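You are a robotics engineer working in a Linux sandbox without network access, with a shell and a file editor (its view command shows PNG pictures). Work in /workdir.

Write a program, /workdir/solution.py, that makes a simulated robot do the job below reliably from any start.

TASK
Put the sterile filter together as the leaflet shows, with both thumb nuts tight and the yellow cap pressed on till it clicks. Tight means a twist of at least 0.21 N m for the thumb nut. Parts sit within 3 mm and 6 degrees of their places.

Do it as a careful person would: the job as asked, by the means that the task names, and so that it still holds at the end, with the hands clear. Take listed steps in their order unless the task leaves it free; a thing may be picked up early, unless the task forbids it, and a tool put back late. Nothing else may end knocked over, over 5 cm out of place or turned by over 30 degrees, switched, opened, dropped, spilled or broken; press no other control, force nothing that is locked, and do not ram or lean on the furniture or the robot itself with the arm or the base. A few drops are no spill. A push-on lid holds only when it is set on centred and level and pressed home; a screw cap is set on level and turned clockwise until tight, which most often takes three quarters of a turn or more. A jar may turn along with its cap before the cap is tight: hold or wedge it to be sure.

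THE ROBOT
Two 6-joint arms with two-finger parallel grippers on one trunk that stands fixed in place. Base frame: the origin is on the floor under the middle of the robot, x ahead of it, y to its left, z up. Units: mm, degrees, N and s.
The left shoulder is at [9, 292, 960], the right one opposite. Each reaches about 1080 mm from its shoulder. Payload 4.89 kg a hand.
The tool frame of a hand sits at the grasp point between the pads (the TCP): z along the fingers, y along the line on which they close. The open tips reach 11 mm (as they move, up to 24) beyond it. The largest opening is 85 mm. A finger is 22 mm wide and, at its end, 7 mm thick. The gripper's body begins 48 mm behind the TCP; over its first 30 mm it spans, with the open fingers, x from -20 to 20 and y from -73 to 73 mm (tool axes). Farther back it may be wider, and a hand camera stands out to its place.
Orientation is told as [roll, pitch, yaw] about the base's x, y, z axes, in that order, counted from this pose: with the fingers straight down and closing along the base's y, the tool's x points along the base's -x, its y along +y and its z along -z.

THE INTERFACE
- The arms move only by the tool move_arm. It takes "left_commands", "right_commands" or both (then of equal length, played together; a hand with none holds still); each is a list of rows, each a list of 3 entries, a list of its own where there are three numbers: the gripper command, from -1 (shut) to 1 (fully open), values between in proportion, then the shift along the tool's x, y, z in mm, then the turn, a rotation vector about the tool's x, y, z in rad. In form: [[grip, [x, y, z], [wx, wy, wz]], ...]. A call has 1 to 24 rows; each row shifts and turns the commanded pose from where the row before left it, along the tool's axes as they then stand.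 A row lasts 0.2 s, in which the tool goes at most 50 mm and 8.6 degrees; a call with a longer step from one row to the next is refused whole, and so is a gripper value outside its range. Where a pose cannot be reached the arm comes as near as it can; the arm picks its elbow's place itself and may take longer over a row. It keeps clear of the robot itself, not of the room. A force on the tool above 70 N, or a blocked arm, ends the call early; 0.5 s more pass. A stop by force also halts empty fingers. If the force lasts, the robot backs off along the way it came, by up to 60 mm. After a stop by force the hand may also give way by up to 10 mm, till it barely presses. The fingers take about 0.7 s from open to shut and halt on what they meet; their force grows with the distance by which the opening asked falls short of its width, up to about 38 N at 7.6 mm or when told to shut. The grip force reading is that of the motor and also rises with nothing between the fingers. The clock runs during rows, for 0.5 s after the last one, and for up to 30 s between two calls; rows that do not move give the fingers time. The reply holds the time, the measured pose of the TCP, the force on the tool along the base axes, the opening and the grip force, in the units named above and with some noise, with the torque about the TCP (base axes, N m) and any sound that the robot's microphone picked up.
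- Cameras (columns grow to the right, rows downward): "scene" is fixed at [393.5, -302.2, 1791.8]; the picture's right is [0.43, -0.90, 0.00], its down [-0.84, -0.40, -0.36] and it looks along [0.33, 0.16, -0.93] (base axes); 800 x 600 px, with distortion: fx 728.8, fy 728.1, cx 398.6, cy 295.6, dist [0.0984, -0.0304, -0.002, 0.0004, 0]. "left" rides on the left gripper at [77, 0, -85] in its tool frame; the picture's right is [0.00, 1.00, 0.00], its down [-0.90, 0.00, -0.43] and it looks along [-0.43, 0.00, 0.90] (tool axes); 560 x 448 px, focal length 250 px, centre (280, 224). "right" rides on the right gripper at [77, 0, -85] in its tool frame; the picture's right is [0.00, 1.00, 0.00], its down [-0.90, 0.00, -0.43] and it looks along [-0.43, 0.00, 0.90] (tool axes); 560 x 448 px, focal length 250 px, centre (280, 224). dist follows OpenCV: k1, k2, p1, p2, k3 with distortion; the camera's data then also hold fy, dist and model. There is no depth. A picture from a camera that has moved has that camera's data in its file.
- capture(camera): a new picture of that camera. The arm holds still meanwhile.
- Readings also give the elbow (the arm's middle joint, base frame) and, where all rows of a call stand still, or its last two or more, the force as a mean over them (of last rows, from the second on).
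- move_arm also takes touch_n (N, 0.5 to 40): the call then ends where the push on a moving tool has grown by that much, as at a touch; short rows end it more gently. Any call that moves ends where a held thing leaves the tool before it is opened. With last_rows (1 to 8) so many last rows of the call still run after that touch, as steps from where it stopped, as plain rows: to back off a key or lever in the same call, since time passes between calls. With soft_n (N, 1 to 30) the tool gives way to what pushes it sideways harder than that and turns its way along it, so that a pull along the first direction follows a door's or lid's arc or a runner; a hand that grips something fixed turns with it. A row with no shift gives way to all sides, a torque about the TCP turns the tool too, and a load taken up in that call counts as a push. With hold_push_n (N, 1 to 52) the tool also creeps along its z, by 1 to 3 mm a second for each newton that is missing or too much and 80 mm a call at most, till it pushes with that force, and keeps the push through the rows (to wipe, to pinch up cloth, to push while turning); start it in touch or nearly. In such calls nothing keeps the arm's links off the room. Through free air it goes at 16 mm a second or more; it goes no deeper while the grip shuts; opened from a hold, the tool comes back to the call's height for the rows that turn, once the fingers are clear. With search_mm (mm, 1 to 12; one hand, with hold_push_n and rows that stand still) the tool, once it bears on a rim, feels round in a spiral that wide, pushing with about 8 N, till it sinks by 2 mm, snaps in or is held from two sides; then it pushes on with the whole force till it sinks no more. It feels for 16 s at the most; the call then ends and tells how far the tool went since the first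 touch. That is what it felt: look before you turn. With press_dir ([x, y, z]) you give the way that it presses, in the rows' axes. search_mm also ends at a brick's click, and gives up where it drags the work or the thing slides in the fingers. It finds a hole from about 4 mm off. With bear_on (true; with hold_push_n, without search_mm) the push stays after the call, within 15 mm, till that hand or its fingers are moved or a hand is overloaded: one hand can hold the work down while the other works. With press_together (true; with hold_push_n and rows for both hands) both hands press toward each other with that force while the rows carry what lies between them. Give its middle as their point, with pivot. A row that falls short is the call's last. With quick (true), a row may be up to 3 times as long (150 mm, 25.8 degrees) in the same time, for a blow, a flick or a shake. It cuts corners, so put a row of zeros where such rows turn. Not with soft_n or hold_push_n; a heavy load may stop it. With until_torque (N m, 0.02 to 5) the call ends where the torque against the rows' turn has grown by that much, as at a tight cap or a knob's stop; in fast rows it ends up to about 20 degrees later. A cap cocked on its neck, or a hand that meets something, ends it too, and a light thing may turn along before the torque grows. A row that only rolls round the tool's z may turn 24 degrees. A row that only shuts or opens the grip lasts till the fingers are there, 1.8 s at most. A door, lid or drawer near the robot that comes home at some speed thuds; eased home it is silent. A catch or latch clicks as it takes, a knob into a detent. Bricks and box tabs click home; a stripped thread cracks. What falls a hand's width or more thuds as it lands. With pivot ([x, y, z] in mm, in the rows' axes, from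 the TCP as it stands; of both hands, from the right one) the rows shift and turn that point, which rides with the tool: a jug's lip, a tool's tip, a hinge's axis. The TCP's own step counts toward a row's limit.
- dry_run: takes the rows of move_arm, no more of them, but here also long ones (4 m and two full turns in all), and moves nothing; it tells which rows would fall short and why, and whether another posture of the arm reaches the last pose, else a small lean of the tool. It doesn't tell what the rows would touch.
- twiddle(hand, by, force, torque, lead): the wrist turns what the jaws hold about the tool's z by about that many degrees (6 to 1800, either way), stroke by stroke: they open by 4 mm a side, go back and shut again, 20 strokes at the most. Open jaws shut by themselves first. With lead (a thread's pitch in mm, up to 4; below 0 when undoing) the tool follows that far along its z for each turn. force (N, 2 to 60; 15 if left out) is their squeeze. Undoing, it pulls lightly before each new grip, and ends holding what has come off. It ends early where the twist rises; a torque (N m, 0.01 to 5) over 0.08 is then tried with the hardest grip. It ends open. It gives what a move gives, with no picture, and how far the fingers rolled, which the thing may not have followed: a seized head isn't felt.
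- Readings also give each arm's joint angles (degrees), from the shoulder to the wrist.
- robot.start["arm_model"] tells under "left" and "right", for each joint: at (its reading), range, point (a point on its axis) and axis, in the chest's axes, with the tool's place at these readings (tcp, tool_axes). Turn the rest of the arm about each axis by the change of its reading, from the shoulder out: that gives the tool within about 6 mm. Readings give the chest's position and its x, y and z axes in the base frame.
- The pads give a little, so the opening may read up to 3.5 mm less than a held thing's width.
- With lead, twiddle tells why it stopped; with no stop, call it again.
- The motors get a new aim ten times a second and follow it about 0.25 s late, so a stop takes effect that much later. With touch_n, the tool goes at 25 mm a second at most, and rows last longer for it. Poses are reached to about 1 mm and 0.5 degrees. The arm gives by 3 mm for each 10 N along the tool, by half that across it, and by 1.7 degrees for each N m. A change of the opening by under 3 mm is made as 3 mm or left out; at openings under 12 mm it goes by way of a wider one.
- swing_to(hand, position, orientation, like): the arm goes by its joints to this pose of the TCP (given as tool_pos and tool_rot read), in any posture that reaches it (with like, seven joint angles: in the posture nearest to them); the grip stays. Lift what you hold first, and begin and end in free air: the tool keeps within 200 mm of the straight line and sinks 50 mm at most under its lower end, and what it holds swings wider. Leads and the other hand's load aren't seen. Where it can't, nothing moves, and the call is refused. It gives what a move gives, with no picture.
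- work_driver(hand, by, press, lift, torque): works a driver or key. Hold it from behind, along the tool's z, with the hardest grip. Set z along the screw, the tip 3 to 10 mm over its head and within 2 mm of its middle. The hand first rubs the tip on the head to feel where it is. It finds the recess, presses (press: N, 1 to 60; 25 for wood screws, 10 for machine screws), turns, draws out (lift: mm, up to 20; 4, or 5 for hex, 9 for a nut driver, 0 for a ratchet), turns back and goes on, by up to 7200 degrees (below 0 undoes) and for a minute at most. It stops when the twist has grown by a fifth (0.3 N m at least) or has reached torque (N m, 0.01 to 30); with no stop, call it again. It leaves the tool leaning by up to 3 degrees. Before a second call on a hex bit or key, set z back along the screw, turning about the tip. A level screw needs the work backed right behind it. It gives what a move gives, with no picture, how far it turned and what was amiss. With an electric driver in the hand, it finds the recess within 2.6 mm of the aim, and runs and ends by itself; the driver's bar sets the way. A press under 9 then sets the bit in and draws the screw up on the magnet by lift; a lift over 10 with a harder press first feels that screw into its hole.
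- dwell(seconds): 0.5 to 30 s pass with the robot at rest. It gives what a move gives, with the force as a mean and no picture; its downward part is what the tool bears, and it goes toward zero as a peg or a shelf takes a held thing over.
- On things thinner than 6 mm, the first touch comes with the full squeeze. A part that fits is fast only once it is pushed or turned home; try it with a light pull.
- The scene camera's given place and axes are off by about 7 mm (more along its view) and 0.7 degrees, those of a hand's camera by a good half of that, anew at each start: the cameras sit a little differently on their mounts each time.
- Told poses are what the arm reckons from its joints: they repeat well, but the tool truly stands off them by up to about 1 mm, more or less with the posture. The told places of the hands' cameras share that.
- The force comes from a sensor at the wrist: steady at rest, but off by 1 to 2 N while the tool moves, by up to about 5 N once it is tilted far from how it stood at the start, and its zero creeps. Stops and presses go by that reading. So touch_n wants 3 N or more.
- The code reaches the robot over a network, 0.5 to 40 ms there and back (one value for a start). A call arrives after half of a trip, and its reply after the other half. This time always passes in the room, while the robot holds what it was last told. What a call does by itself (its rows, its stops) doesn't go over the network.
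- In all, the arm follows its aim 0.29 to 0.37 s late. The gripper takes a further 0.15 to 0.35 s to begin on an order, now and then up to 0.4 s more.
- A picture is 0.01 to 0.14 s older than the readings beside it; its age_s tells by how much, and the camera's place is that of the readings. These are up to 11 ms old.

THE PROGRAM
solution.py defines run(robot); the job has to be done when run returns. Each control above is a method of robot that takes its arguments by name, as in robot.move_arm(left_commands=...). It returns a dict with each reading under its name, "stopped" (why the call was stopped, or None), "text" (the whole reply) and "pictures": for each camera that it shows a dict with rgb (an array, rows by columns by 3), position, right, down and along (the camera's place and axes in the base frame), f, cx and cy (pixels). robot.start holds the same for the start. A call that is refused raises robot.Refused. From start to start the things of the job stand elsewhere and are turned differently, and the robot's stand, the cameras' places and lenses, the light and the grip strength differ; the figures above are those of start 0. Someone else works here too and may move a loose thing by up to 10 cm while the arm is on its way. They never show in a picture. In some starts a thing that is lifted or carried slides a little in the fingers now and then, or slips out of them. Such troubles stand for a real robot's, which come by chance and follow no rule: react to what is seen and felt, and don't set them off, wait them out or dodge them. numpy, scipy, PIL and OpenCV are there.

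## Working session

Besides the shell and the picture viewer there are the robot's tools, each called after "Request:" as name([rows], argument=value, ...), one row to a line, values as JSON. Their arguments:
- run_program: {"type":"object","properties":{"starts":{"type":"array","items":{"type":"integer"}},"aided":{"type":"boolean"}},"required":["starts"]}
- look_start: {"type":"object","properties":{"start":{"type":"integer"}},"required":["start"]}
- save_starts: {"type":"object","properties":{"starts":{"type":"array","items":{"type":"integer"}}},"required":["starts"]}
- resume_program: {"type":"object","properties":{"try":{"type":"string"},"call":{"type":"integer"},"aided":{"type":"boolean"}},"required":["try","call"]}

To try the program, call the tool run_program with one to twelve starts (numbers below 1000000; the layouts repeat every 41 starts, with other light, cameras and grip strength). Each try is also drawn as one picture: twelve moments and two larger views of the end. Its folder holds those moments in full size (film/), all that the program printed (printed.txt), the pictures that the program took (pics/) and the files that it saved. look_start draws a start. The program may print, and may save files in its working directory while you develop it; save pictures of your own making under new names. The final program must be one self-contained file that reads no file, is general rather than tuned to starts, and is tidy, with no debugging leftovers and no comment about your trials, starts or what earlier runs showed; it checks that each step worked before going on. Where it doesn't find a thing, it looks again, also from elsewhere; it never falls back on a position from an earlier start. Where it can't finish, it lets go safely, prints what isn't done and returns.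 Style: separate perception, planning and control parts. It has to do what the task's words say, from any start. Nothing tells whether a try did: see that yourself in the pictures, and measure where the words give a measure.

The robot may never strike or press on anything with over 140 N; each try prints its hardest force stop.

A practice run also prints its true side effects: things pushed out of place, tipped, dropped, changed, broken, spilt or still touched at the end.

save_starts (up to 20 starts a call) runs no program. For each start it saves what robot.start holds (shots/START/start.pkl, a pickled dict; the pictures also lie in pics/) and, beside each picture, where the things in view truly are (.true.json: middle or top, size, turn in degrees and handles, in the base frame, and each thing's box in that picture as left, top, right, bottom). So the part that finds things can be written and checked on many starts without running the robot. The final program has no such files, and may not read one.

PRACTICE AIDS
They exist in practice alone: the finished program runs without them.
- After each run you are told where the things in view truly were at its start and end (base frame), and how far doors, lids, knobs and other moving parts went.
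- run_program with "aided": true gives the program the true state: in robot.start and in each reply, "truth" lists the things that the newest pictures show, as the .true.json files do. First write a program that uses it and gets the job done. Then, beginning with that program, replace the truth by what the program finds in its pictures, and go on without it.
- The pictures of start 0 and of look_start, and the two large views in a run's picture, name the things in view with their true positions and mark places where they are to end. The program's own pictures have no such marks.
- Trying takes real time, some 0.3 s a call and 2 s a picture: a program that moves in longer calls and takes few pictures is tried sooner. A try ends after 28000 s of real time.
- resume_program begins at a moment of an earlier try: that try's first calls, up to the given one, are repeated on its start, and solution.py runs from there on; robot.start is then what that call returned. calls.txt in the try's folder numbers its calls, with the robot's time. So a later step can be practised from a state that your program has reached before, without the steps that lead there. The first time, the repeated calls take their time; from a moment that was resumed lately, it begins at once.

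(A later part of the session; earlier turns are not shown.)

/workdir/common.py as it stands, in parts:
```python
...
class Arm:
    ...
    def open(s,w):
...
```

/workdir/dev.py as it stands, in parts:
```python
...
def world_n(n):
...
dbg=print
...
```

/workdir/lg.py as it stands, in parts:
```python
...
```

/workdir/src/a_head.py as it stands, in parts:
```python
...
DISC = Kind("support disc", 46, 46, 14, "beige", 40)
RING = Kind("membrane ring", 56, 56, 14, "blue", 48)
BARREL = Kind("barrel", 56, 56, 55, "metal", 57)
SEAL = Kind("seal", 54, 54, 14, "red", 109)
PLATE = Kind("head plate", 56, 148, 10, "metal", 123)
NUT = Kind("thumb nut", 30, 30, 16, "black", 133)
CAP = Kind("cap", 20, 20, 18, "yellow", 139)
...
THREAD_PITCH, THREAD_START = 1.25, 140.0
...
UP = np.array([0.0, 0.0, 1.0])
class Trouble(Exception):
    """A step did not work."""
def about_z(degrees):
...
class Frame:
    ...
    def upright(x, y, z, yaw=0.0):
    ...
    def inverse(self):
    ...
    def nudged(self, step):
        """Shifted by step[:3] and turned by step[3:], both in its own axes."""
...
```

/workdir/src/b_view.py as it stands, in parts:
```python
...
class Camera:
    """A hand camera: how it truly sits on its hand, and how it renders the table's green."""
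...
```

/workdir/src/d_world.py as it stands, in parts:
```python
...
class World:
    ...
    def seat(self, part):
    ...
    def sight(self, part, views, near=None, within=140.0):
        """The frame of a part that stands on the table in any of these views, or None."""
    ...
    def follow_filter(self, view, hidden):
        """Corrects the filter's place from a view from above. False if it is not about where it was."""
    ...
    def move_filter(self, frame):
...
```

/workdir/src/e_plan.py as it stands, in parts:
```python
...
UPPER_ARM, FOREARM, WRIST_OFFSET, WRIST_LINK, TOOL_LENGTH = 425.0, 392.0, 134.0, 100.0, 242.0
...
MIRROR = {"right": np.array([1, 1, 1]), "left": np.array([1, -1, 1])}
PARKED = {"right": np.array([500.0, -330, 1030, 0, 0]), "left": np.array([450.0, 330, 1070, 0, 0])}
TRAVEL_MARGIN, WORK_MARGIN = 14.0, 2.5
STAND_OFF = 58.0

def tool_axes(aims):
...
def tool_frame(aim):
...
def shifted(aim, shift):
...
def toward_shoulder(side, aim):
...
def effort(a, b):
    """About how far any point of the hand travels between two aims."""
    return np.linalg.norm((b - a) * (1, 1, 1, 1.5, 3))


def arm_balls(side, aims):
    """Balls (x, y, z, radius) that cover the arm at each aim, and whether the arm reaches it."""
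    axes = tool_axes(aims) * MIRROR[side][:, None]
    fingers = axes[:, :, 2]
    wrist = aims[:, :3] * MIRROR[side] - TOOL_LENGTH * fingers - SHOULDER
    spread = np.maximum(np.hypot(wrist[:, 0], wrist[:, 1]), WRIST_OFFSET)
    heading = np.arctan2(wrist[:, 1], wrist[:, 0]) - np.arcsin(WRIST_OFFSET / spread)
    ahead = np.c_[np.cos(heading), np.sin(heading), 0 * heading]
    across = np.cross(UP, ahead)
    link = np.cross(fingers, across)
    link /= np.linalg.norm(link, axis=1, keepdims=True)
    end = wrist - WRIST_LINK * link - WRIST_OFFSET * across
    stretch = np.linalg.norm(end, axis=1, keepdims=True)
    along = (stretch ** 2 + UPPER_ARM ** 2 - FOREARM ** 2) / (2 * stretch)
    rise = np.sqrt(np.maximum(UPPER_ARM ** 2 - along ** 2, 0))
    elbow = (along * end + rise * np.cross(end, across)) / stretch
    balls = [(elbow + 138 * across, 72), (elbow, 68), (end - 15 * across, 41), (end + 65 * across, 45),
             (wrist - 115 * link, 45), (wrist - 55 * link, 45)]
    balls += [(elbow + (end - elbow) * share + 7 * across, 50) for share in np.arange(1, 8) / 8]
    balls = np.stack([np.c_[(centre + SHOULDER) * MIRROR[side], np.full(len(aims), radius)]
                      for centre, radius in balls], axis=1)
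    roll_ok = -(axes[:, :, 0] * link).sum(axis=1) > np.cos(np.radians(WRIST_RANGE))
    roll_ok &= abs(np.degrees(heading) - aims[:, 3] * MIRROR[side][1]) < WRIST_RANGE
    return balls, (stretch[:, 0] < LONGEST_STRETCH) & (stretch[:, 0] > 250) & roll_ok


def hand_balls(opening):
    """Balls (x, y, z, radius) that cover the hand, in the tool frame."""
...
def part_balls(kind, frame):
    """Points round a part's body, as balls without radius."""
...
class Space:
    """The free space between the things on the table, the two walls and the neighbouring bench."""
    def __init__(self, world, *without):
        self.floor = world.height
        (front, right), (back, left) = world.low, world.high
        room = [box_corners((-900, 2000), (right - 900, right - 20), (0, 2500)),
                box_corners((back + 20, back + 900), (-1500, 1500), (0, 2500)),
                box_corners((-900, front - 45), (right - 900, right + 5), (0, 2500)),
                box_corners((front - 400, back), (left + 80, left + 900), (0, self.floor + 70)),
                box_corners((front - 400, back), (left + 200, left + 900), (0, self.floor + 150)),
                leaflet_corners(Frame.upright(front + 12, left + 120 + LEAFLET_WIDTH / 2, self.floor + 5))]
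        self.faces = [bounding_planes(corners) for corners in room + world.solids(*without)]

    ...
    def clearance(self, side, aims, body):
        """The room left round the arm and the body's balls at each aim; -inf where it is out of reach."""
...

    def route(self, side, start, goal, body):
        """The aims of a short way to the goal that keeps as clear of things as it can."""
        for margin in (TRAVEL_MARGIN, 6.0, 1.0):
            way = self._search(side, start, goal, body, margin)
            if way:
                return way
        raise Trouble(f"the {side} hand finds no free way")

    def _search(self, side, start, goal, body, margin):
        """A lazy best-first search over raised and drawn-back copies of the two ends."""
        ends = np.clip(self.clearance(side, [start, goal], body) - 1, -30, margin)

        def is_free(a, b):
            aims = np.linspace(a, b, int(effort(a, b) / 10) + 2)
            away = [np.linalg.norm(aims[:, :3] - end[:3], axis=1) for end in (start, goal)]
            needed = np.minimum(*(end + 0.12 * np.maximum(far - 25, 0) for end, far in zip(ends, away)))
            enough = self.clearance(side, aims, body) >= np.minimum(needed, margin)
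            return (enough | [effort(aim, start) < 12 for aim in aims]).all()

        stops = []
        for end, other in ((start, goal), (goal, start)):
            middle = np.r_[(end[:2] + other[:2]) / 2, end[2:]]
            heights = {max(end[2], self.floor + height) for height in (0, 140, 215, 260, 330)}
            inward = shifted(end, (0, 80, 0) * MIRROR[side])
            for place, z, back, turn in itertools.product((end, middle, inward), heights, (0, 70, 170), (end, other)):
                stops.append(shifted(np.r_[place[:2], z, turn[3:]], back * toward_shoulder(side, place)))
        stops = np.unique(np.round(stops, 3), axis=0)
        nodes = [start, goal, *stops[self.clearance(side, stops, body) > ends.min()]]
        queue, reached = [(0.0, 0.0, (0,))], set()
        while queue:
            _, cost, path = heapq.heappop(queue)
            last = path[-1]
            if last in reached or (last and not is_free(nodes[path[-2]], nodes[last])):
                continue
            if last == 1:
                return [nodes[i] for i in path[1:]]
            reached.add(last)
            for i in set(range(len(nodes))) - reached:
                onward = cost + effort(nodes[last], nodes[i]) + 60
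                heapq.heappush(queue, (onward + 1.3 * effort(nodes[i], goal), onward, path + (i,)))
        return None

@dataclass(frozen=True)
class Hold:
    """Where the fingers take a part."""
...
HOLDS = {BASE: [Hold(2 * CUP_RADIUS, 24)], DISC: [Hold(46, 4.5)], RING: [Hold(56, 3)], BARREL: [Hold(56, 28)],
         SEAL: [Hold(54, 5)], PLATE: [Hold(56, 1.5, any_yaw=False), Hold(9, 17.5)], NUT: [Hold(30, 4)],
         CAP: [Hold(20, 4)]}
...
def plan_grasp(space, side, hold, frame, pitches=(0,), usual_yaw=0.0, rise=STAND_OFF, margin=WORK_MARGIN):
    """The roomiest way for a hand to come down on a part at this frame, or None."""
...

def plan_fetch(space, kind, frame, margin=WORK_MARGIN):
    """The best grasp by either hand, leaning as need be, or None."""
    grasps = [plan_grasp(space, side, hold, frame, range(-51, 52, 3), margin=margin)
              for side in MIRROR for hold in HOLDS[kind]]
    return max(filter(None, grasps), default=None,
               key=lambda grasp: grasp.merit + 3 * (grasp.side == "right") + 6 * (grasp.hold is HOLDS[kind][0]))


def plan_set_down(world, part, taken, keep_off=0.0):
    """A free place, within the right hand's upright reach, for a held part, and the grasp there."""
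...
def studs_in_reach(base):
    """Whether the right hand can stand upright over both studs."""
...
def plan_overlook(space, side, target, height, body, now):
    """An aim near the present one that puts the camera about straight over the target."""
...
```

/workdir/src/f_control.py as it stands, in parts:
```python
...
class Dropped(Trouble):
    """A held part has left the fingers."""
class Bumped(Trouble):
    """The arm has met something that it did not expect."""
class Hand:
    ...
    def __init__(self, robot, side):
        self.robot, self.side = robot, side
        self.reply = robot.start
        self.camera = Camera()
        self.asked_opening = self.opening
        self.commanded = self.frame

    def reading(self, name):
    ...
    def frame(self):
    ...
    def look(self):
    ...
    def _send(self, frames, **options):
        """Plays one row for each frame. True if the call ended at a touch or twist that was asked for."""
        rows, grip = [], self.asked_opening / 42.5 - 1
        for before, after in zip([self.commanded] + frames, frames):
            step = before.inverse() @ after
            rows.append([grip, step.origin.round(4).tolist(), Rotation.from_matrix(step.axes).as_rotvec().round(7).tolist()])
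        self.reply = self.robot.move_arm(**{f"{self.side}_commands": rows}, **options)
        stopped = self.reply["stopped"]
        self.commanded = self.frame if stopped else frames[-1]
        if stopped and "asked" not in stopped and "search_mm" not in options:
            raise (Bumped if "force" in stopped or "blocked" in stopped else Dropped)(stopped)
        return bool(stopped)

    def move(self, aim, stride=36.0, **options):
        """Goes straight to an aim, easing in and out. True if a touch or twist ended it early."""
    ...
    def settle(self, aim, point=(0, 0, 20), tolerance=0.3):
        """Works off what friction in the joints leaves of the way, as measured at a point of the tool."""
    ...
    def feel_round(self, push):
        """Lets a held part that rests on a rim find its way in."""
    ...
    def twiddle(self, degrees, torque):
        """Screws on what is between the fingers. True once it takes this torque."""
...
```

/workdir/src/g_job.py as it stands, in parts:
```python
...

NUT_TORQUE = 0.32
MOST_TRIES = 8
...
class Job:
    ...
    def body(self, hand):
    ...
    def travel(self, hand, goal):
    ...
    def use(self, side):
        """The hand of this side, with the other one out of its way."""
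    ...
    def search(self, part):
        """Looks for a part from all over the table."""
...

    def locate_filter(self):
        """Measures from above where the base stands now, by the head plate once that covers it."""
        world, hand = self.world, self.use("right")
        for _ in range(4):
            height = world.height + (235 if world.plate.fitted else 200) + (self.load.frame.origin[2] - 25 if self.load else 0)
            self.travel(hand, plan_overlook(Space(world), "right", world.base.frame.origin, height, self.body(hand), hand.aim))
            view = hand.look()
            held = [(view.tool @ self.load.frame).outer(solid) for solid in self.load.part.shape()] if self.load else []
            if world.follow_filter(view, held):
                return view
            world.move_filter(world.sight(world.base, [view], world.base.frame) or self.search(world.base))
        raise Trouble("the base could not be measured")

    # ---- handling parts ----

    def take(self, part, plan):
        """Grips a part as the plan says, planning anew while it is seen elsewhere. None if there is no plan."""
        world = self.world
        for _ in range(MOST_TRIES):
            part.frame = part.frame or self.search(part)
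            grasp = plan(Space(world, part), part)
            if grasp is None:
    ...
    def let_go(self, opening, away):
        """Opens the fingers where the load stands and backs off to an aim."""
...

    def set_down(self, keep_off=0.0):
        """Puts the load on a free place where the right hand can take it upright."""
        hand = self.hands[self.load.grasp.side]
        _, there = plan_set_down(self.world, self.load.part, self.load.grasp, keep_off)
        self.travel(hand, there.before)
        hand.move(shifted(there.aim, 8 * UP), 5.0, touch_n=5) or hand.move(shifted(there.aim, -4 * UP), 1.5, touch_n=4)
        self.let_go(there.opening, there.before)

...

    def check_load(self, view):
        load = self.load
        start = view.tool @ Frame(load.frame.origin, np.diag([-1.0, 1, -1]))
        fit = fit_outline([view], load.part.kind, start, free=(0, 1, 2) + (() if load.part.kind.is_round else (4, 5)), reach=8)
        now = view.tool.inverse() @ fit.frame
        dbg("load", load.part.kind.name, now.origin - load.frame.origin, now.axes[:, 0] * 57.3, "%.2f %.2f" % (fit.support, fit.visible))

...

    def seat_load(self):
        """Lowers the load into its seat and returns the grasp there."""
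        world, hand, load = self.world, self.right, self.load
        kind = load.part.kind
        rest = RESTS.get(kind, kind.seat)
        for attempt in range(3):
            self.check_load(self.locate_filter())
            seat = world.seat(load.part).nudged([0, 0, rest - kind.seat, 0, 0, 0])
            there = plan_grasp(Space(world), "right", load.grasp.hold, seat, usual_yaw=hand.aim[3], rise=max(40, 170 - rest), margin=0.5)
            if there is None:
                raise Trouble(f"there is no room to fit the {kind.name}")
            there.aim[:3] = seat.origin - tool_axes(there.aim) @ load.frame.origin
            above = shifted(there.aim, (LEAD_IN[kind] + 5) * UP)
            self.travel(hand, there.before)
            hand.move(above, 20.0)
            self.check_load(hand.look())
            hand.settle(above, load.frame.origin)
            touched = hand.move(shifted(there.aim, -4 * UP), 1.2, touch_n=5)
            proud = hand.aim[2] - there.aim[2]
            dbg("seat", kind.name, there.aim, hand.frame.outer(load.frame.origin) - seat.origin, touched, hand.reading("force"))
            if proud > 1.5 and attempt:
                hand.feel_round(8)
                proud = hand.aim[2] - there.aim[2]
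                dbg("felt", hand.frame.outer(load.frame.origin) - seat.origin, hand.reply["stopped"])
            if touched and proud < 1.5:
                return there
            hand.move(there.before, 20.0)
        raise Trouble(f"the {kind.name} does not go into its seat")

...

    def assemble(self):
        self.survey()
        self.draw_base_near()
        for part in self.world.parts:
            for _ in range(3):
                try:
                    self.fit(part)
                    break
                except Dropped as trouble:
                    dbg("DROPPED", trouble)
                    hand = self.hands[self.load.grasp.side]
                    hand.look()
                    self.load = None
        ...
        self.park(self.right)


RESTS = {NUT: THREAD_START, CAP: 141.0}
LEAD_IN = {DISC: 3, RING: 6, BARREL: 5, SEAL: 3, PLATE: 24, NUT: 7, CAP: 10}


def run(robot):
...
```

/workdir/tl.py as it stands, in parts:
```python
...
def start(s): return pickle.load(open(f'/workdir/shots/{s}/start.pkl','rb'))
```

View /workdir/tmp/m.png

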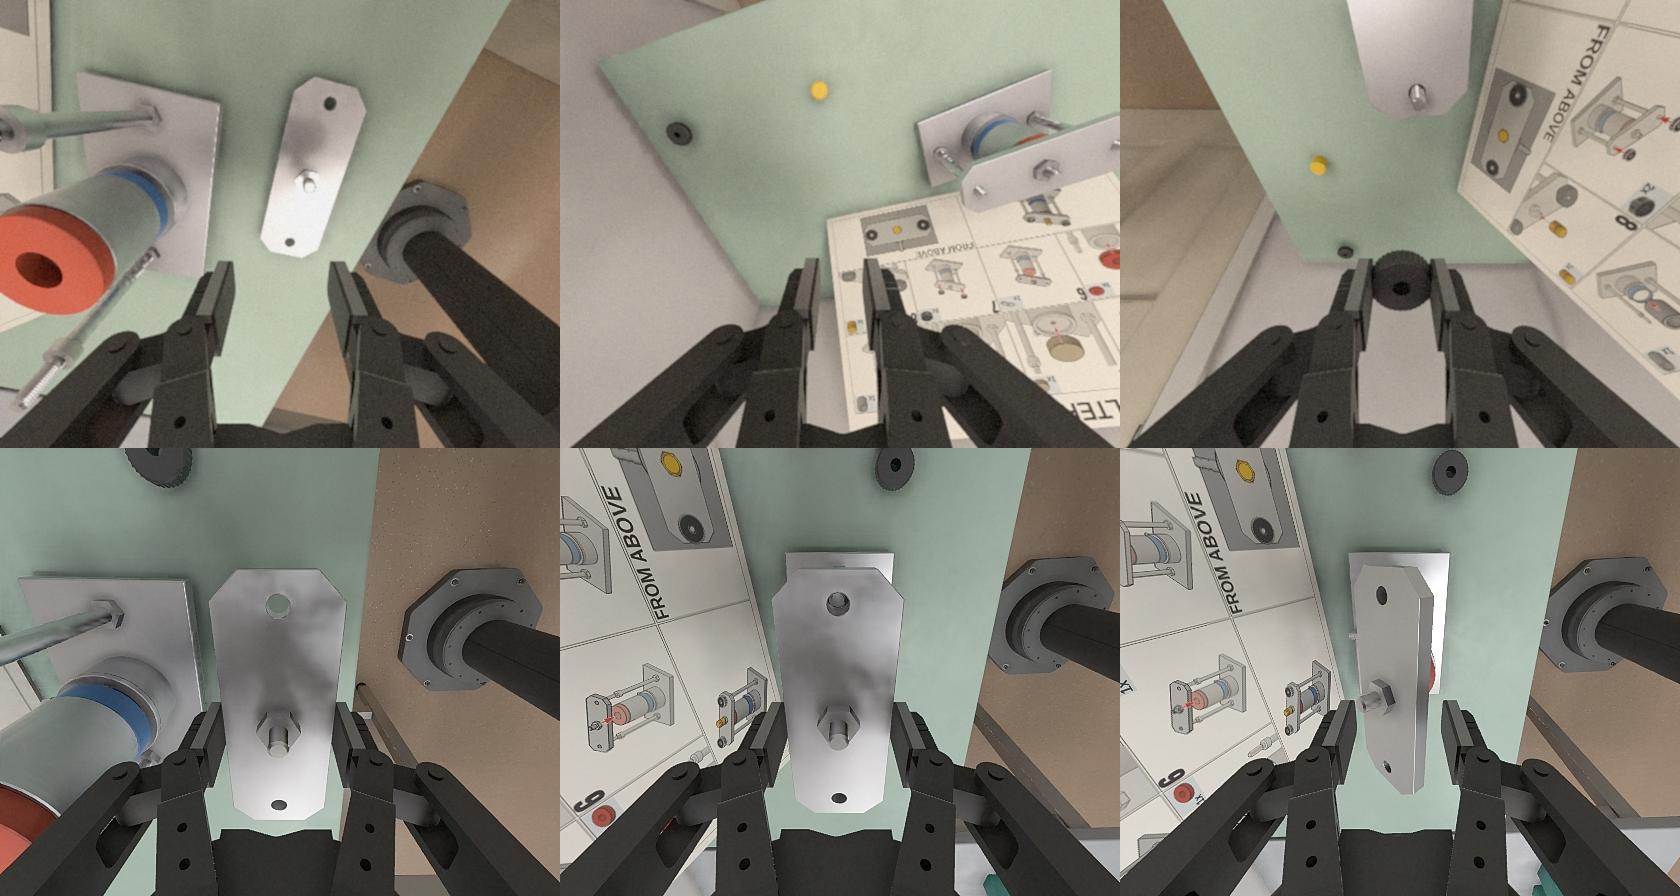

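```bash
cd /workdir && grep -v -e ' load ' -e filter runs/013_start13/dbg.txt | sed -n 6,32p | cut -c1-150; python3 sh.py 013_start13 99 104; grep -v -e ' load ' -e filter runs/013_start0/dbg.txt | sed -n 6,32p | cut -c1-150
```

```text
#42 take support disc right [703.08  76.11 765.13 -30.     0.  ] 64 [703.08  76.11] [702.26  76.76]
#44 gripped 45.9 21.6 [ 0.04  0.45 26.06]
#58 seat support disc [ 776.25 -206.64  805.3    50.      0.  ] [-0.25  0.43  0.5 ] True [-0.3  0.   1.2]
#61 verify support disc [0.04 0.52 0.  ] 1.00 1.00
#64 take membrane ring right [901.52  85.59 763.15  20.   -18.  ] 74 [905.43  87.01] [904.93  87.05]
#68 gripped 55.7 21.3 [ 4.01 -0.14 24.2 ]
#77 take membrane ring right [813.01  13.29 761.7    0.     0.  ] 74 [813.01  13.29] [813.19  13.18]
#80 gripped 54.3 21.5 [-0.37  0.24 23.17]
#91 seat membrane ring [ 776.04 -207.02  810.4    50.      0.  ] [-0.45 -0.4  -0.  ] True [-0.1 -0.3  1.5]
#94 verify membrane ring [ 0.21 -0.03  0.  ] 0.98 1.00
#98 take barrel right [720.5  -19.49 786.7    0.     0.  ] 74 [720.5  -19.49] [720.51 -19.98]
#100 gripped 55.7 19.0 [ 0.28 -0.55 47.66]
#102 DROPPED stopped in row 6 (right hand): the held thing left the tool; the commanded pose is now the measured one
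#111 take barrel right [720.3  -19.47 786.7    0.     0.  ] 74 [720.3  -19.47] [719.94 -19.86]
#116 gripped 55.7 17.2 [-0.24 -0.4  47.17]
#130 seat barrel [ 776.19 -206.87  843.4    75.      0.  ] [ 0.19 -0.69  0.1 ] True [-0.4  0.2 -1.8]
#133 verify barrel [0.68 1.74 0.  ] 0.09 1.00
#136 take seal right [ 674.84 -476.04  762.61  -40.     -9.  ] 72 [ 676.5  -477.44] [ 677.44 -476.69]
#138 gripped 52.1 20.2 [ 1.14 -0.24 23.27]
#147 take seal right [ 692.98 -447.5   764.13    0.      0.  ] 72 [ 692.98 -447.5 ] [ 693.74 -447.54]
#151 gripped 50.7 20.3 [ 0.1   0.15 24.16]
#161 seat seal [ 776.8 -206.4  872.4  -80.     0. ] [ 0.16 -0.17 -0.1 ] True [-0.2  0.3  0.9]
#164 verify seal [-0.27  1.06  0.  ] 1.00 1.00
#168 take head plate right [ 669.95 -217.42  760.2    87.9     0.  ] 74 [ 669.95 -217.42] [ 669.66 -216.66]
#171 gripped 56.0 18.2 [ 0.35 -0.3  20.66]
#181 seat head plate [ 776.3  -206.19  882.9    86.9     0.  ] [-0.26 -0.11  4.6 ] True [-0.3 -0.2 -1.9]
#192 seat head plate [ 776.64 -206.02  882.9    86.89    0.  ] [-0.04 -0.08  4.4 ] True [ 0.2 -0.2 -2.2]
99 move r 12 g74 {'touch_n': 7} t188.6 [720.7, -19.6, 786.9] [0.2, -0.1, 0.2] [-0.3, 0.0, 0.1] w 74.8 0.0  
100 move r 1 g47  t190.1 [720.8, -19.6, 786.8] [0.2, -0.1, 0.2] [-0.7, 0.0, 0.1] w 55.7 19.0  
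101 capture right
102 move r 6 g47  t191.7 [720.4, -19.8, 845.3] [-0.1, -0.1, -0.3] [-0.2, -0.1, 0.0] w 46.8 0.0 row 6 (right hand): the held thing left the tool; the commanded  
103 capture right
104 move r 1 g85  t193.2 [720.7, -19.8, 844.9] [-0.2, -0.1, -0.3] [-0.2, -0.3, -0.1] w 85.1 0.0  
#41 take support disc right [776.44  36.43 765.32   0.     0.  ] 64 [776.44  36.43] [776.5   36.73]
#43 gripped 45.6 36.9 [ 0.25  0.39 26.38]
#55 seat support disc [ 749.15 -194.9   805.8    60.      0.  ] [-0.01 -0.02  0.3 ] True [ 1.8 -0.6  0.8]
#58 verify support disc [-0.4   0.13  0.  ] 1.00 1.00
#62 take membrane ring right [631.44  66.23 761.89   0.     0.  ] 74 [631.44  66.23] [631.03  66.96]
#64 gripped 55.1 36.8 [-0.17 -0.28 22.68]
#73 seat membrane ring [ 748.72 -195.78  810.1   120.      0.  ] [0.35 0.36 0.3 ] True [ 1.9 -0.8  0.9]
#76 verify membrane ring [0.21 0.72 0.  ] 1.00 1.00
#79 take barrel right [760.22 167.62 787.44   0.    -3.  ] 74 [760.92 167.62] [761.12 167.31]
#81 gripped 54.7 37.6 [ 1.9  -0.12 47.94]
#90 take barrel right [744.23 124.37 786.89   0.     0.  ] 74 [744.23 124.37] [744.26 124.86]
#92 gripped 54.7 37.8 [ 0.19  0.31 48.08]
#106 seat barrel [ 748.63 -195.06  844.5    75.      0.  ] [-0.03 -0.44  0.3 ] True [ 1.2 -0.3 -1.5]
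#109 verify barrel [ 0.58 -0.3   0.  ] 0.15 1.00
#113 take seal right [ 946.07 -440.26  762.36   55.      6.  ] 72 [ 945.23 -441.45] [ 944.   -440.74]
#117 gripped 51.7 25.0 [-0.66 -0.38 22.73]
#127 take seal right [ 645.26 -314.71  764.32    0.      0.  ] 72 [ 645.26 -314.71] [ 645.73 -314.19]
#130 gripped 52.1 28.4 [ 0.04  0.27 25.08]
#140 seat seal [ 748.99 -195.81  873.5   -80.      0.  ] [ 0.22  0.17 -0.5 ] True [ 1.2 -1.3  1. ]
#143 verify seal [-0.25  1.32  0.  ] 1.00 1.00
#147 take head plate right [ 614.04 -141.79  760.39  -88.56    0.  ] 74 [ 614.04 -141.79] [ 614.36 -141.53]
#149 gripped 55.9 32.4 [ 0.31  0.14 21.68]
#163 seat head plate [ 748.5  -196.18  884.1   -94.64    0.  ] [-0.17 -0.33  3.9 ] True [ 0.4 -0.3 -1.3]
#176 seat head plate [ 748.53 -195.99  884.1   -94.78    0.  ] [ 0.03 -0.04 -0.2 ] True [ 0.3  0.2 -1.6]
#179 verify head plate [0.38 0.71 0.  ] 0.81 1.00
#183 take thumb nut right [ 696.34 -426.78  766.84    0.      0.  ] 48 [ 696.34 -426.78] [ 696.21 -427.23]
#185 gripped 29.6 37.1 [ 0.39  0.33 26.98]
```

```bash
cd /workdir && python3 - <<'E'
p='src/e_plan.py'; s=open(p).read()
a=s.index('    def route(self'); b=s.index('@dataclass(frozen=True)\nclass Hold')
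s=s[:a]+'''    def route(self, side, start, goal, body):
        """The aims of a short way to the goal that keeps as clear of things as it can."""
        stops = []
        for end, other in ((start, goal), (goal, start)):
            middle = np.r_[(end[:2] + other[:2]) / 2, end[2:]]
            heights = {max(end[2], self.floor + height) for height in (0, 140, 215, 260, 330)}
            inward = shifted(end, (0, 80, 0) * MIRROR[side])
            for place, z, back, turn in itertools.product((end, middle, inward), heights, (0, 70, 170), (end, other)):
                stops.append(shifted(np.r_[place[:2], z, turn[3:]], back * toward_shoulder(side, place)))
        for margin in (TRAVEL_MARGIN, 6.0, 1.0):
            way = self._search(side, start, goal, body, stops, margin)
            if way:
                return way
        raise Trouble(f"the {side} hand finds no free way")

    def low_route(self, side, start, goal, body):
        """A way for a load that leads close over the table and round things rather than over them, or None."""
        sideways = np.cross(UP, (goal - start)[:3] + 1e-3)
        sideways /= np.linalg.norm(sideways)
        stops = [shifted(np.r_[(start + share * (goal - start))[:3], turn[3:]], aside * sideways + rise * UP)
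                 for share, aside, rise, turn
                 in itertools.product((0, 0.33, 0.67, 1), (-120, -60, 0, 60, 120), (0, 20, 50), (start, goal))]
        return self._search(side, start, goal, body, stops, CARRY_MARGIN, climb_cost=3)

    def _search(self, side, start, goal, body, stops, margin, climb_cost=0):
        """A lazy best-first search for a way by any of these stops. Near tight ends less room will do."""
        ends = np.clip(self.clearance(side, [start, goal], body) - 1, -30, margin)

        def is_free(a, b):
            aims = along([a, b])
            away = [np.linalg.norm(aims[:, :3] - end[:3], axis=1) for end in (start, goal)]
            needed = np.minimum(*(end + 0.12 * np.maximum(far - 25, 0) for end, far in zip(ends, away)))
            enough = self.clearance(side, aims, body) >= np.minimum(needed, margin)
            return (enough | (effort(aims, start) < 12)).all()

        stops = np.unique(np.round(stops, 3), axis=0)
        nodes = np.array([start, goal, *stops[self.clearance(side, stops, body) > ends.min()]])
        queue, reached = [(0.0, 0.0, (0,))], set()
        while queue:
            _, cost, path = heapq.heappop(queue)
            last = path[-1]
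            if last in reached or (last and not is_free(nodes[path[-2]], nodes[last])):
                continue
            if last == 1:
                return [nodes[i] for i in path[1:]]
            reached.add(last)
            onward = cost + effort(nodes[last], nodes) + climb_cost * abs(nodes[:, 2] - nodes[last, 2]) + 60
            hopes = onward + 1.3 * effort(nodes, goal)
            for i in set(range(len(nodes))) - reached:
                heapq.heappush(queue, (hopes[i], onward[i], path + (i,)))
        return None

    def route_to_seat(self, start, hover, body):
        """A way for the right hand's load: low to the filter's side, up there, and the shortest way across."""
        options = []
        for bearing, distance in itertools.product(range(0, 360, 15), range(36, 190, 7)):
            foot = np.r_[hover[:2] + distance * about_z(bearing)[:2, 0], start[2], hover[3:]]
            to_edge = np.r_[foot[:2] - self.table[0], self.table[1] - foot[:2]].min()
            options.append((5 * distance + effort(start, foot) + 4 * max(70 - to_edge, 0), foot))
        roomy = self.clearance("right", [foot for _, foot in options], body) > CARRY_MARGIN + 1
        options = [(cost + 3 * extra, [foot, np.r_[foot[:2], hover[2] + extra, hover[3:]], shifted(hover, extra * UP)])
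                   for cost, foot in itertools.compress(options, roomy) for extra in (0, 25, 60, 110)]
        ways = (way for _, way in sorted(options, key=lambda option: option[0])
                if self.clearance("right", along(way), body).min() > 4)
        for way in itertools.islice(ways, 3):
            approach = self.low_route("right", start, way[0], body)
            if approach:
                return approach, way[1:] + [hover]
        return [], self.route("right", start, hover, body)


'''+s[b:]
s=s.replace('''    return np.linalg.norm((b - a) * (1, 1, 1, 1.5, 3))
''','''    return np.linalg.norm((b - a) * (1, 1, 1, 1.5, 3), axis=-1)


def along(way):
    """Closely spaced aims on the straight lines between these."""
    return np.concatenate([np.linspace(a, b, int(effort(a, b) / 10) + 2) for a, b in zip(way, way[1:])])
''')
s=s.replace('''    along = (stretch ** 2 + UPPER_ARM ** 2 - FOREARM ** 2) / (2 * stretch)
    rise = np.sqrt(np.maximum(UPPER_ARM ** 2 - along ** 2, 0))
    elbow = (along * end''','''    run = (stretch ** 2 + UPPER_ARM ** 2 - FOREARM ** 2) / (2 * stretch)
    rise = np.sqrt(np.maximum(UPPER_ARM ** 2 - run ** 2, 0))
    elbow = (run * end'''.replace('run','span'))
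s=s.replace("TRAVEL_MARGIN, WORK_MARGIN = 14.0, 2.5\nSTAND_OFF = 58.0","TRAVEL_MARGIN, CARRY_MARGIN, WORK_MARGIN = 14.0, 8.0, 2.5\nSTAND_OFF, CARRY_HEIGHT = 58.0, 18.0")
s=s.replace("        self.floor = world.height\n","        self.floor, self.table = world.height, (world.low, world.high)\n")
open(p,'w').write(s)

p='src/f_control.py'; s=open(p).read()
s=s.replace('''        if stopped and "asked" not in stopped and "search_mm" not in options:
            raise (Bumped if "force" in stopped or "blocked" in stopped else Dropped)(stopped)
''','''        self.sounds += self.reply.get("heard") or ""
        if stopped and "left the tool" in stopped:
            raise Dropped(stopped)
        if stopped and "asked" not in stopped and "search_mm" not in options:
            raise Bumped(stopped)
''').replace("        self.camera = Camera()\n","        self.camera = Camera()\n        self.sounds = \"\"\n")
open(p,'w').write(s)

p='src/g_job.py'; s=open(p).read()
a=s.index('    def locate_filter'); b=s.index('    # ---- handling parts')
s=s[:a]+'''    def locate_filter(self):
        """Measures from above where the base stands now, by the head plate once that covers it."""
        world, hand = self.world, self.use("right")
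        for _ in range(4):
            height = world.height + (235 if world.plate.fitted else 200)
            self.travel(hand, plan_overlook(Space(world), "right", world.base.frame.origin, height, self.body(hand), hand.aim))
            view = hand.look()
            if world.follow_filter(view, []):
                return view
            world.move_filter(world.sight(world.base, [view], world.base.frame) or self.search(world.base))
        raise Trouble("the base could not be measured")

'''+s[b:]
a=s.index('    def set_down'); b=s.index('    def check_load')
s=s[:a]+'''    def lift(self):
        hand = self.hands[self.load.grasp.side]
        hand.move(shifted(self.load.grasp.aim, CARRY_HEIGHT * UP), 20.0)

    def follow(self, hand, way, stride):
        for aim in way:
            if effort(hand.aim, aim) > 3:
                hand.move(aim, stride)

    def set_down(self, keep_off=0.0):
        """Puts the load on a free place where the right hand can take it upright."""
        hand, space = self.hands[self.load.grasp.side], Space(self.world)
        _, there = plan_set_down(self.world, self.load.part, self.load.grasp, keep_off)
        trip = hand.side, hand.aim, shifted(there.aim, CARRY_HEIGHT * UP), self.body(hand)
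        self.follow(hand, space.low_route(*trip) or space.route(*trip), 26.0)
        hand.move(shifted(there.aim, -4 * UP), 1.5, touch_n=4)
        self.let_go(there.opening, there.before)

    def fetch(self, part, keep_off=0.0):
        grasp = self.take(part, lambda space, part: plan_fetch(space, part.kind, part.frame) or plan_fetch(space, part.kind, part.frame, -1))
        if grasp is None:
            raise Trouble(f"the {part.kind.name} is out of reach")
        self.lift()
        self.set_down(keep_off)

    def pick_up(self, part):
        """Lifts a part upright with the right hand, fetching it nearer first if need be."""
        yaw = plan_seating(self.world, part, 0).aim[3]
        for _ in range(3):
            grasp = self.take(part, lambda space, part: plan_grasp(space, "right", HOLDS[part.kind][0], part.frame, usual_yaw=yaw))
            if grasp is not None:
                self.check_load(self.right.look())
                self.lift()
                return
            self.fetch(part)
        raise Trouble(f"the {part.kind.name} could not be brought within reach")

'''+s[b:]
a=s.index('    def seat_load'); b=s.index('    def assemble')
s=s[:a]+'''    def bring_over_seat(self):
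        """Carries the load to just above its seat and returns the grasp in the seat."""
        world, hand, load = self.world, self.right, self.load
        kind = load.part.kind
        there = plan_seating(world, load.part, hand.aim[3])
        there.aim[:3] = world.seat(load.part).origin + SEAT_TRAVEL.get(kind, 0) * UP - tool_axes(there.aim) @ load.frame.origin
        hover = shifted(there.aim, (LEAD_IN[kind] + 12) * UP)
        approach, entry = Space(world).route_to_seat(hand.aim, hover, self.body(hand))
        dbg("way", np.array([hand.aim] + approach + entry).round().astype(int).tolist())
        self.follow(hand, approach, 26.0)
        self.check_load(hand.look())
        self.follow(hand, entry, 26.0)
        self.check_load(hand.look())
        hand.settle(hover, load.frame.origin)
        return there

    def seat_load(self, there):
        hand, kind = self.right, self.load.part.kind
        touched = hand.move(shifted(there.aim, -4 * UP), 1.2, touch_n=5)
        dbg("seat", kind.name, hand.aim - there.aim, touched, hand.reading("force"))
        if hand.aim[2] - there.aim[2] > 1.5:
            hand.feel_round(8)
            dbg("felt", hand.aim - there.aim, hand.reply["stopped"])

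    def fit(self, part):
        world, hand = self.world, self.right
        self.pick_up(part)
        there = self.bring_over_seat()
        hand.sounds = ""
        self.seat_load(there)
        if part.kind is NUT:
            for turn in (1800, 900):
                tight = hand.twiddle(turn, NUT_TORQUE)
                dbg("twiddle", hand.reply["stopped"], hand.reply.get("fingers rolled"), hand.aim - there.aim)
                if tight:
                    break
            there.before[3] = hand.aim[3]
        else:
            hand.move(shifted(hand.aim, -12 * UP), 0.6, touch_n=27)
            dbg("press", hand.aim - there.aim, hand.reading("force"), hand.sounds)
        self.let_go(there.opening, there.before)
        part.frame, part.fitted = world.seat(part), True
        views = [hand.look(), self.locate_filter()]

'''+s[b:]
s=s.replace('''RESTS = {NUT: THREAD_START, CAP: 141.0}
LEAD_IN = {DISC: 3, RING: 6, BARREL: 5, SEAL: 3, PLATE: 24, NUT: 7, CAP: 10}

''','').replace("NUT_TORQUE = 0.32","NUT_TORQUE = 0.3")
open(p,'w').write(s)

p='src/e_plan.py'; s=open(p).read()
a=s.index('def plan_fetch')
s=s[:a]+'''# How far a part goes over or into its mate before it rests, and how far it is then screwed or pressed on.
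LEAD_IN = {DISC: 3, RING: 6, BARREL: 5, SEAL: 3, PLATE: 24, NUT: 7, CAP: 10}
SEAT_TRAVEL = {NUT: 7, CAP: 2}


def plan_seating(world, part, usual_yaw):
    """The right hand's grasp on a part as it comes to rest on the filter."""
    rest = world.seat(part).nudged([0, 0, SEAT_TRAVEL.get(part.kind, 0), 0, 0, 0])
    rise = max(40, world.height + 170 - rest.origin[2])
    grasp = plan_grasp(Space(world, part), "right", HOLDS[part.kind][0], rest, usual_yaw=usual_yaw, rise=rise, margin=0.5)
    if grasp is None:
        raise Trouble(f"there is no room to fit the {part.kind.name}")
    return grasp


'''+s[a:]
open(p,'w').write(s)
E
cat > tmp/t12.py <<'E'
exec(open('/workdir/dev.py').read())
import time
W=pickle.load(open('/workdir/tmp/worlds.pkl','rb'))
for n in list(W)[:int(sys.argv[1])]:
    w=world_n(n); out=[]
    if not studs_in_reach(w.base.frame): continue
    for p in w.parts:
        t=time.time(); yaw=plan_seating(w,p,0).aim[3]; sp=Space(w,p); g=plan_grasp(sp,'right',HOLDS[p.kind][0],p.frame,usual_yaw=yaw); tag=''
        if g is None:
            g=plan_fetch(sp,p.kind,p.frame) or plan_fetch(sp,p.kind,p.frame,-1); f=tool_frame(g.aim).inverse()@p.frame; body=np.r_[hand_balls(g.hold.width),part_balls(p.kind,f)]
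            p.frame,th=plan_set_down(w,p,g); r=sp.low_route(g.side,shifted(g.aim,18*UP),shifted(th.aim,18*UP),body); tag='F%s '%(r and '%d/%d'%(len(r),max(a[2] for a in r)-th.aim[2]))
            g=plan_grasp(sp,'right',HOLDS[p.kind][0],p.frame,usual_yaw=yaw)
        f=tool_frame(g.aim).inverse()@p.frame; body=np.r_[hand_balls(g.hold.width),part_balls(p.kind,f)]; p.frame=None
        th=plan_seating(w,p,g.aim[3]); hover=shifted(th.aim,(LEAD_IN[p.kind]+12)*UP); a,e=sp.route_to_seat(shifted(g.aim,18*UP),hover,body)
        out.append(tag+('%d/%d r%d x%d'%(len(a),max(q[2] for q in a)-g.aim[2],np.linalg.norm((e[0]-hover)[:2]),e[0][2]-hover[2]) if a else 'HIGH')+' %.0fs'%(time.time()-t))
        p.frame,p.fitted=w.seat(p),True
    print(n,' | '.join(out))
E
python3 tmp/t12.py 30
```

```text
1 1/18 r105 x0 0s | F1/18 1/18 r112 x0 1s | F1/18 1/18 r105 x0 1s | 1/18 r92 x0 0s | 3/38 r106 x0 0s | F3/67 3/37 r78 x0 1s | F1/18 2/37 r84 x0 1s | 2/18 r98 x0 0s
10 F3/38 1/18 r126 x110 1s | 1/18 r168 x0 0s | 2/18 r141 x0 0s | 1/18 r127 x60 0s | 1/18 r106 x0 0s | F1/18 2/18 r84 x0 1s | F1/18 1/18 r70 x0 1s | F1/18 2/18 r99 x0 1s
13 2/18 r134 x0 0s | F1/18 3/18 r141 x0 1s | 1/18 r141 x0 0s | F1/18 2/38 r134 x60 1s | 1/18 r98 x0 0s | 3/18 r84 x0 0s | 1/18 r70 x0 0s | 1/18 r126 x0 0s
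15 F1/18 2/37 r99 x60 2s | 1/18 r126 x0 0s | F1/18 1/18 r126 x60 1s | 2/18 r120 x25 0s | 1/18 r106 x0 0s | 3/18 r84 x0 0s | 1/18 r77 x0 0s | F1/18 1/18 r98 x0 1s
3 3/18 r91 x0 0s | 1/18 r92 x25 0s | F2/18 2/18 r92 x0 1s | 2/38 r98 x0 0s | 1/18 r106 x0 0s | FNone 2/18 r78 x0 1s | F1/18 2/18 r71 x0 1s | 3/18 r98 x0 0s
6 1/18 r98 x0 0s | 2/18 r92 x25 0s | F1/18 2/18 r92 x0 1s | 1/18 r92 x0 0s | F2/18 1/18 r106 x0 1s | 2/18 r71 x0 0s | 1/18 r85 x0 0s | 2/18 r98 x0 0s
41 2/18 r112 x0 0s | 1/18 r120 x110 0s | F1/18 3/18 r106 x60 4s | FNone 1/18 r106 x25 1s | 1/18 r106 x0 0s | 2/18 r84 x0 0s | 1/18 r70 x0 0s | F1/18 1/18 r120 x0 1s
43 1/18 r98 x0 0s | 1/18 r99 x0 0s | 1/18 r92 x0 0s | 2/38 r98 x0 0s | F1/18 3/38 r106 x0 2s | 4/37 r78 x0 0s | 2/18 r84 x0 0s | 1/18 r98 x0 0s
48 3/18 r98 x0 0s | F1/18 1/18 r120 x110 2s | F2/18 3/38 r92 x25 1s | 3/18 r92 x0 0s | 1/18 r113 x0 0s | 3/18 r71 x0 0s | F1/18 1/18 r77 x0 1s | 1/18 r98 x0 0s
55 F1/18 3/67 r120 x110 2s | 1/18 r126 x0 0s | 1/18 r126 x60 0s | 1/18 r127 x60 0s | 1/18 r106 x0 0s | 2/18 r84 x0 0s | F2/18 1/18 r77 x0 0s | 2/18 r98 x0 0s
58 F1/18 3/37 r98 x60 3s | 2/18 r183 x0 0s | 2/18 r127 x0 0s | 1/18 r98 x0 0s | 1/18 r106 x0 0s | 1/18 r78 x0 0s | 1/18 r77 x0 0s | F1/18 2/18 r98 x0 1s
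60 2/37 r106 x0 0s | 2/18 r98 x60 0s | 2/18 r98 x25 0s | 2/38 r98 x0 0s | 1/18 r98 x0 0s | 3/18 r71 x0 0s | F1/18 1/18 r85 x0 1s | 1/18 r98 x0 0s
61 2/37 r98 x0 0s | 2/38 r120 x0 0s | 2/18 r120 x0 0s | F1/18 2/38 r120 x0 1s | 1/18 r106 x0 0s | F1/18 3/18 r71 x0 1s | 2/18 r77 x0 0s | 2/18 r98 x0 0s
64 3/37 r98 x0 0s | F1/18 3/38 r106 x0 2s | 3/18 r98 x0 0s | 2/18 r106 x0 0s | 1/18 r98 x0 0s | 1/18 r71 x0 0s | F1/18 1/18 r84 x0 1s | 2/18 r98 x0 0s
67 1/18 r120 x0 0s | F1/18 1/18 r134 x0 2s | F2/18 1/18 r134 x0 1s | F1/18 1/18 r126 x60 1s | 1/18 r98 x0 0s | 4/67 r85 x0 0s | 1/18 r70 x0 0s | 1/18 r120 x0 0s
69 2/37 r106 x0 0s | 1/18 r92 x60 0s | 1/18 r92 x25 0s | 3/38 r92 x0 0s | 1/18 r98 x0 0s | F1/18 2/37 r71 x0 1s | 1/18 r84 x0 0s | F1/18 1/18 r98 x0 2s
```

```bash
cd /workdir && grep -l twiddle runs/*/calls.txt; for f in $(grep -l twiddle runs/*/calls.txt); do d=$(dirname $f); grep -n -i -B2 -A3 -e 'rolled' $d/printed.txt | cut -c1-420 | head -30; done
```

```text
runs/008_start0/calls.txt
25-BOTTOM AT 140.38169186833488
26-TRUTH thumb nut down [{'name': 'thumb nut', 'centre': [744.0, -255.0, 888.0], 'size': [30.0, 30.0, 16.0], 'yaw': 101.0, 'tilt': 0, 'foot_top_z': [880.0, 896.0]}, {'name': 'thumb nut', 'centre': [716.0, -349.0, 748.0], 'size': [30.0, 30.0, 16.0], 'yaw': 166.0, 'tilt': 0, 'foot_top_z': [740.0, 756.0]}]
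27:twiddle {'by': 720, 'lead': 1.25, 'torque': 0.3} t 300.2 pos [744.3, -255.3, 907.9] rot [-0.7, -0.4, 0.4] F [1.4, 0.7, 0.2] T [-0.1, 0.2, 0.0] w 44.1 0.0 stop None ['hardest press of base, trunk or arm so far: 40 N', 'fingers rolled: 720.0', 'strokes: 6']
28-[2.8, 33.5, 0.0, 81.5, 115.3, 90.7, 2.4]
29-TRUTH thumb nut turned [{'name': 'thumb nut', 'centre': [744.0, -255.0, 886.0], 'size': [30.0, 30.0, 16.0], 'yaw': 105.0, 'tilt': 0, 'foot_top_z': [878.0, 894.0]}, {'name': 'thumb nut', 'centre': [716.0, -349.0, 748.0], 'size': [30.0, 30.0, 16.0], 'yaw': 166.0, 'tilt': 0, 'foot_top_z': [740.0, 756.0]}]
30:twiddle {'by': 720, 'lead': 1.25, 'torque': 0.3} t 354.4 pos [744.3, -255.2, 906.3] rot [-0.7, -0.5, 0.4] F [1.0, 0.0, -0.2] T [0.01, 0.14, 0.0] w 44.1 0.1 stop None ['hardest press of base, trunk or arm so far: 40 N', 'fingers rolled: 720.0', 'strokes: 6']
31-[2.8, 33.6, 0.0, 81.6, 115.6, 90.7, 2.4]
32-TRUTH thumb nut turned [{'name': 'thumb nut', 'centre': [744.0, -255.0, 883.0], 'size': [30.0, 30.0, 16.0], 'yaw': 105.0, 'tilt': 0, 'foot_top_z': [875.0, 891.0]}, {'name': 'thumb nut', 'centre': [716.0, -349.0, 748.0], 'size': [30.0, 30.0, 16.0], 'yaw': 166.0, 'tilt': 0, 'foot_top_z': [740.0, 756.0]}]
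33:twiddle {'by': 720, 'lead': 1.25, 'torque': 0.3} t 408.2 pos [743.8, -255.5, 904.2] rot [-0.5, -0.5, 0.6] F [0.7, -0.6, 0.6] T [0.1, 0.1, 0.0] w 44.1 0.1 stop None ['hardest press of base, trunk or arm so far: 40 N', 'fingers rolled: 720.0', 'strokes: 6']
34-[2.7, 33.6, 0.0, 81.9, 116.0, 90.5, 2.1]
35-TRUTH thumb nut turned [{'name': 'thumb nut', 'centre': [744.0, -255.0, 881.0], 'size': [30.0, 30.0, 16.0], 'yaw': 106.0, 'tilt': 0, 'foot_top_z': [873.0, 889.0]}, {'name': 'thumb nut', 'centre': [716.0, -349.0, 748.0], 'size': [30.0, 30.0, 16.0], 'yaw': 166.0, 'tilt': 0, 'foot_top_z': [740.0, 756.0]}]
36:twiddle {'by': 720, 'lead': 1.25, 'torque': 0.3} t 421.7 pos [743.7, -255.6, 904.2] rot [-0.3, -0.9, -25.4] F [0.6, -0.2, 0.5] T [0.03, 0.08, 0.0] w 44.1 0.1 stop the twist at the wrist rose to the torque asked for ['hardest press of base, trunk or arm so far: 40 N', 'fingers rolled: 19.0', 'strokes: 2', 'stopped: the twist at the wrist rose to the torque asked for']
37-[2.8, 33.5, 0.0, 82.1, 116.2, 90.7, 28.3]
38-TRUTH thumb nut turned [{'name': 'thumb nut', 'centre': [744.0, -255.0, 881.0], 'size': [30.0, 30.0, 16.0], 'yaw': 79.0, 'tilt': 0, 'foot_top_z': [873.0, 889.0]}, {'name': 'thumb nut', 'centre': [716.0, -349.0, 748.0], 'size': [30.0, 30.0, 16.0], 'yaw': 166.0, 'tilt': 0, 'foot_top_z': [740.0, 756.0]}]
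39-grip 42 t 423.2 pos [743.7, -255.6, 904.2] rot [-0.3, -0.9, -25.4] F [0.5, 0.0, 0.5] T [0.02, 0.07, 0.0] w 41.0 0.0 stop None ['hardest press of base, trunk or arm so far: 40 N']
```

```bash
cd /workdir && grep -n -A14 'def nut' e4.py | cut -c1-220; grep -n 'until_torque' runs/008_start0/printed.txt | cut -c1-200; grep -n 'TRUTH thumb nut' runs/008_start0/printed.txt | tail -9 | sed 's/.*}, //' | cut -c1-140
```

```text
{'name': 'thumb nut', 'centre': [754.0, -136.0, 887.0], 'size': [30.0, 30.0, 16.0], 'yaw': 174.0, 'tilt': 0, 'foot_top_z': [879.0, 895.0]}]
{'name': 'thumb nut', 'centre': [753.0, -136.0, 886.0], 'size': [30.0, 30.0, 16.0], 'yaw': -100.0, 'tilt': 0, 'foot_top_z': [878.0, 894.0]}]
{'name': 'thumb nut', 'centre': [753.0, -136.0, 885.0], 'size': [30.0, 30.0, 16.0], 'yaw': -16.0, 'tilt': 0, 'foot_top_z': [877.0, 893.0]}]
{'name': 'thumb nut', 'centre': [753.0, -136.0, 884.0], 'size': [30.0, 30.0, 16.0], 'yaw': 68.0, 'tilt': 0, 'foot_top_z': [876.0, 892.0]}]
{'name': 'thumb nut', 'centre': [753.0, -135.0, 883.0], 'size': [30.0, 30.0, 16.0], 'yaw': 149.0, 'tilt': 0, 'foot_top_z': [875.0, 891.0]}]
{'name': 'thumb nut', 'centre': [753.0, -135.0, 882.0], 'size': [30.0, 30.0, 16.0], 'yaw': -123.0, 'tilt': 0, 'foot_top_z': [874.0, 890.0]}]
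{'name': 'thumb nut', 'centre': [753.0, -135.0, 881.0], 'size': [30.0, 30.0, 16.0], 'yaw': -35.0, 'tilt': 0, 'foot_top_z': [873.0, 889.0]}]
{'name': 'thumb nut', 'centre': [753.0, -135.0, 881.0], 'size': [30.0, 30.0, 16.0], 'yaw': -147.0, 'tilt': 0, 'foot_top_z': [873.0, 889.0]}]
{'name': 'thumb nut', 'centre': [753.0, -135.0, 881.0], 'size': [30.0, 30.0, 16.0], 'yaw': -146.0, 'tilt': 0, 'foot_top_z': [873.0, 889.0]}]
```

```bash
cd /workdir && grep -n -B8 -A8 'until_torque' e4.py | cut -c1-220
```

```text
42-        A.go([*A.pos[:2],960]); A.go([*s,960],down(0)); fine([*s,740+147+h+4],down(0)); tr(n,n+' over')
43-        A.send([[A.grip,[0,0,1],[0,0,0]]]*24,touch_n=4); A.show('touch'); print('BOTTOM AT',A.pos[2]-h-740); tr(n,n+' down')
44-        if i==0:
45-            for k in range(4):
46-                tw(by=720,lead=1.25,torque=0.3); tr(n,n+' turned')
47-                if 'twist' in sh['last']['text'] and 'no stop' not in sh['last']['text'] and k>0: break
48-        else:
49-            for k in range(14):
50:                r=A.send([[A.grip,[0,0,0],[0,0,0.2]]]*(12 if k==0 else 24),hold_push_n=4,until_torque=0.3); A.show('turn'); tr(n,n+' turned')
51-                if r['stopped']: break
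52-                A.open(40); A.send([[A.grip,[0,0,0],[0,0,-0.4]]]*12); A.show('back'); A.open(20)
53-        release(n,30)
54-    n='inlet cap'; A.go([760,-350,960],down(-60)); h=pick(n,[796,-432],20,5,5,yaw=-60)
55-    A.go([*A.pos[:2],970]); A.go([*b[:2],970],down(-60)); fine([*b[:2],740+151+h+4],down(-60)); tr(n,n+' over')
56-    A.send([[A.grip,[0,0,1],[0,0,0]]]*24,touch_n=4); A.show('touch'); print('BOTTOM AT',A.pos[2]-h-740); tr(n,n+' down')
57-    for f in (8,12,16,20,26,30):
58-        A.send([[A.grip,[0,0,0],[0,0,0]]]*8,hold_push_n=f); A.show('push %s'%f); tr(n,n+' pushed')
```

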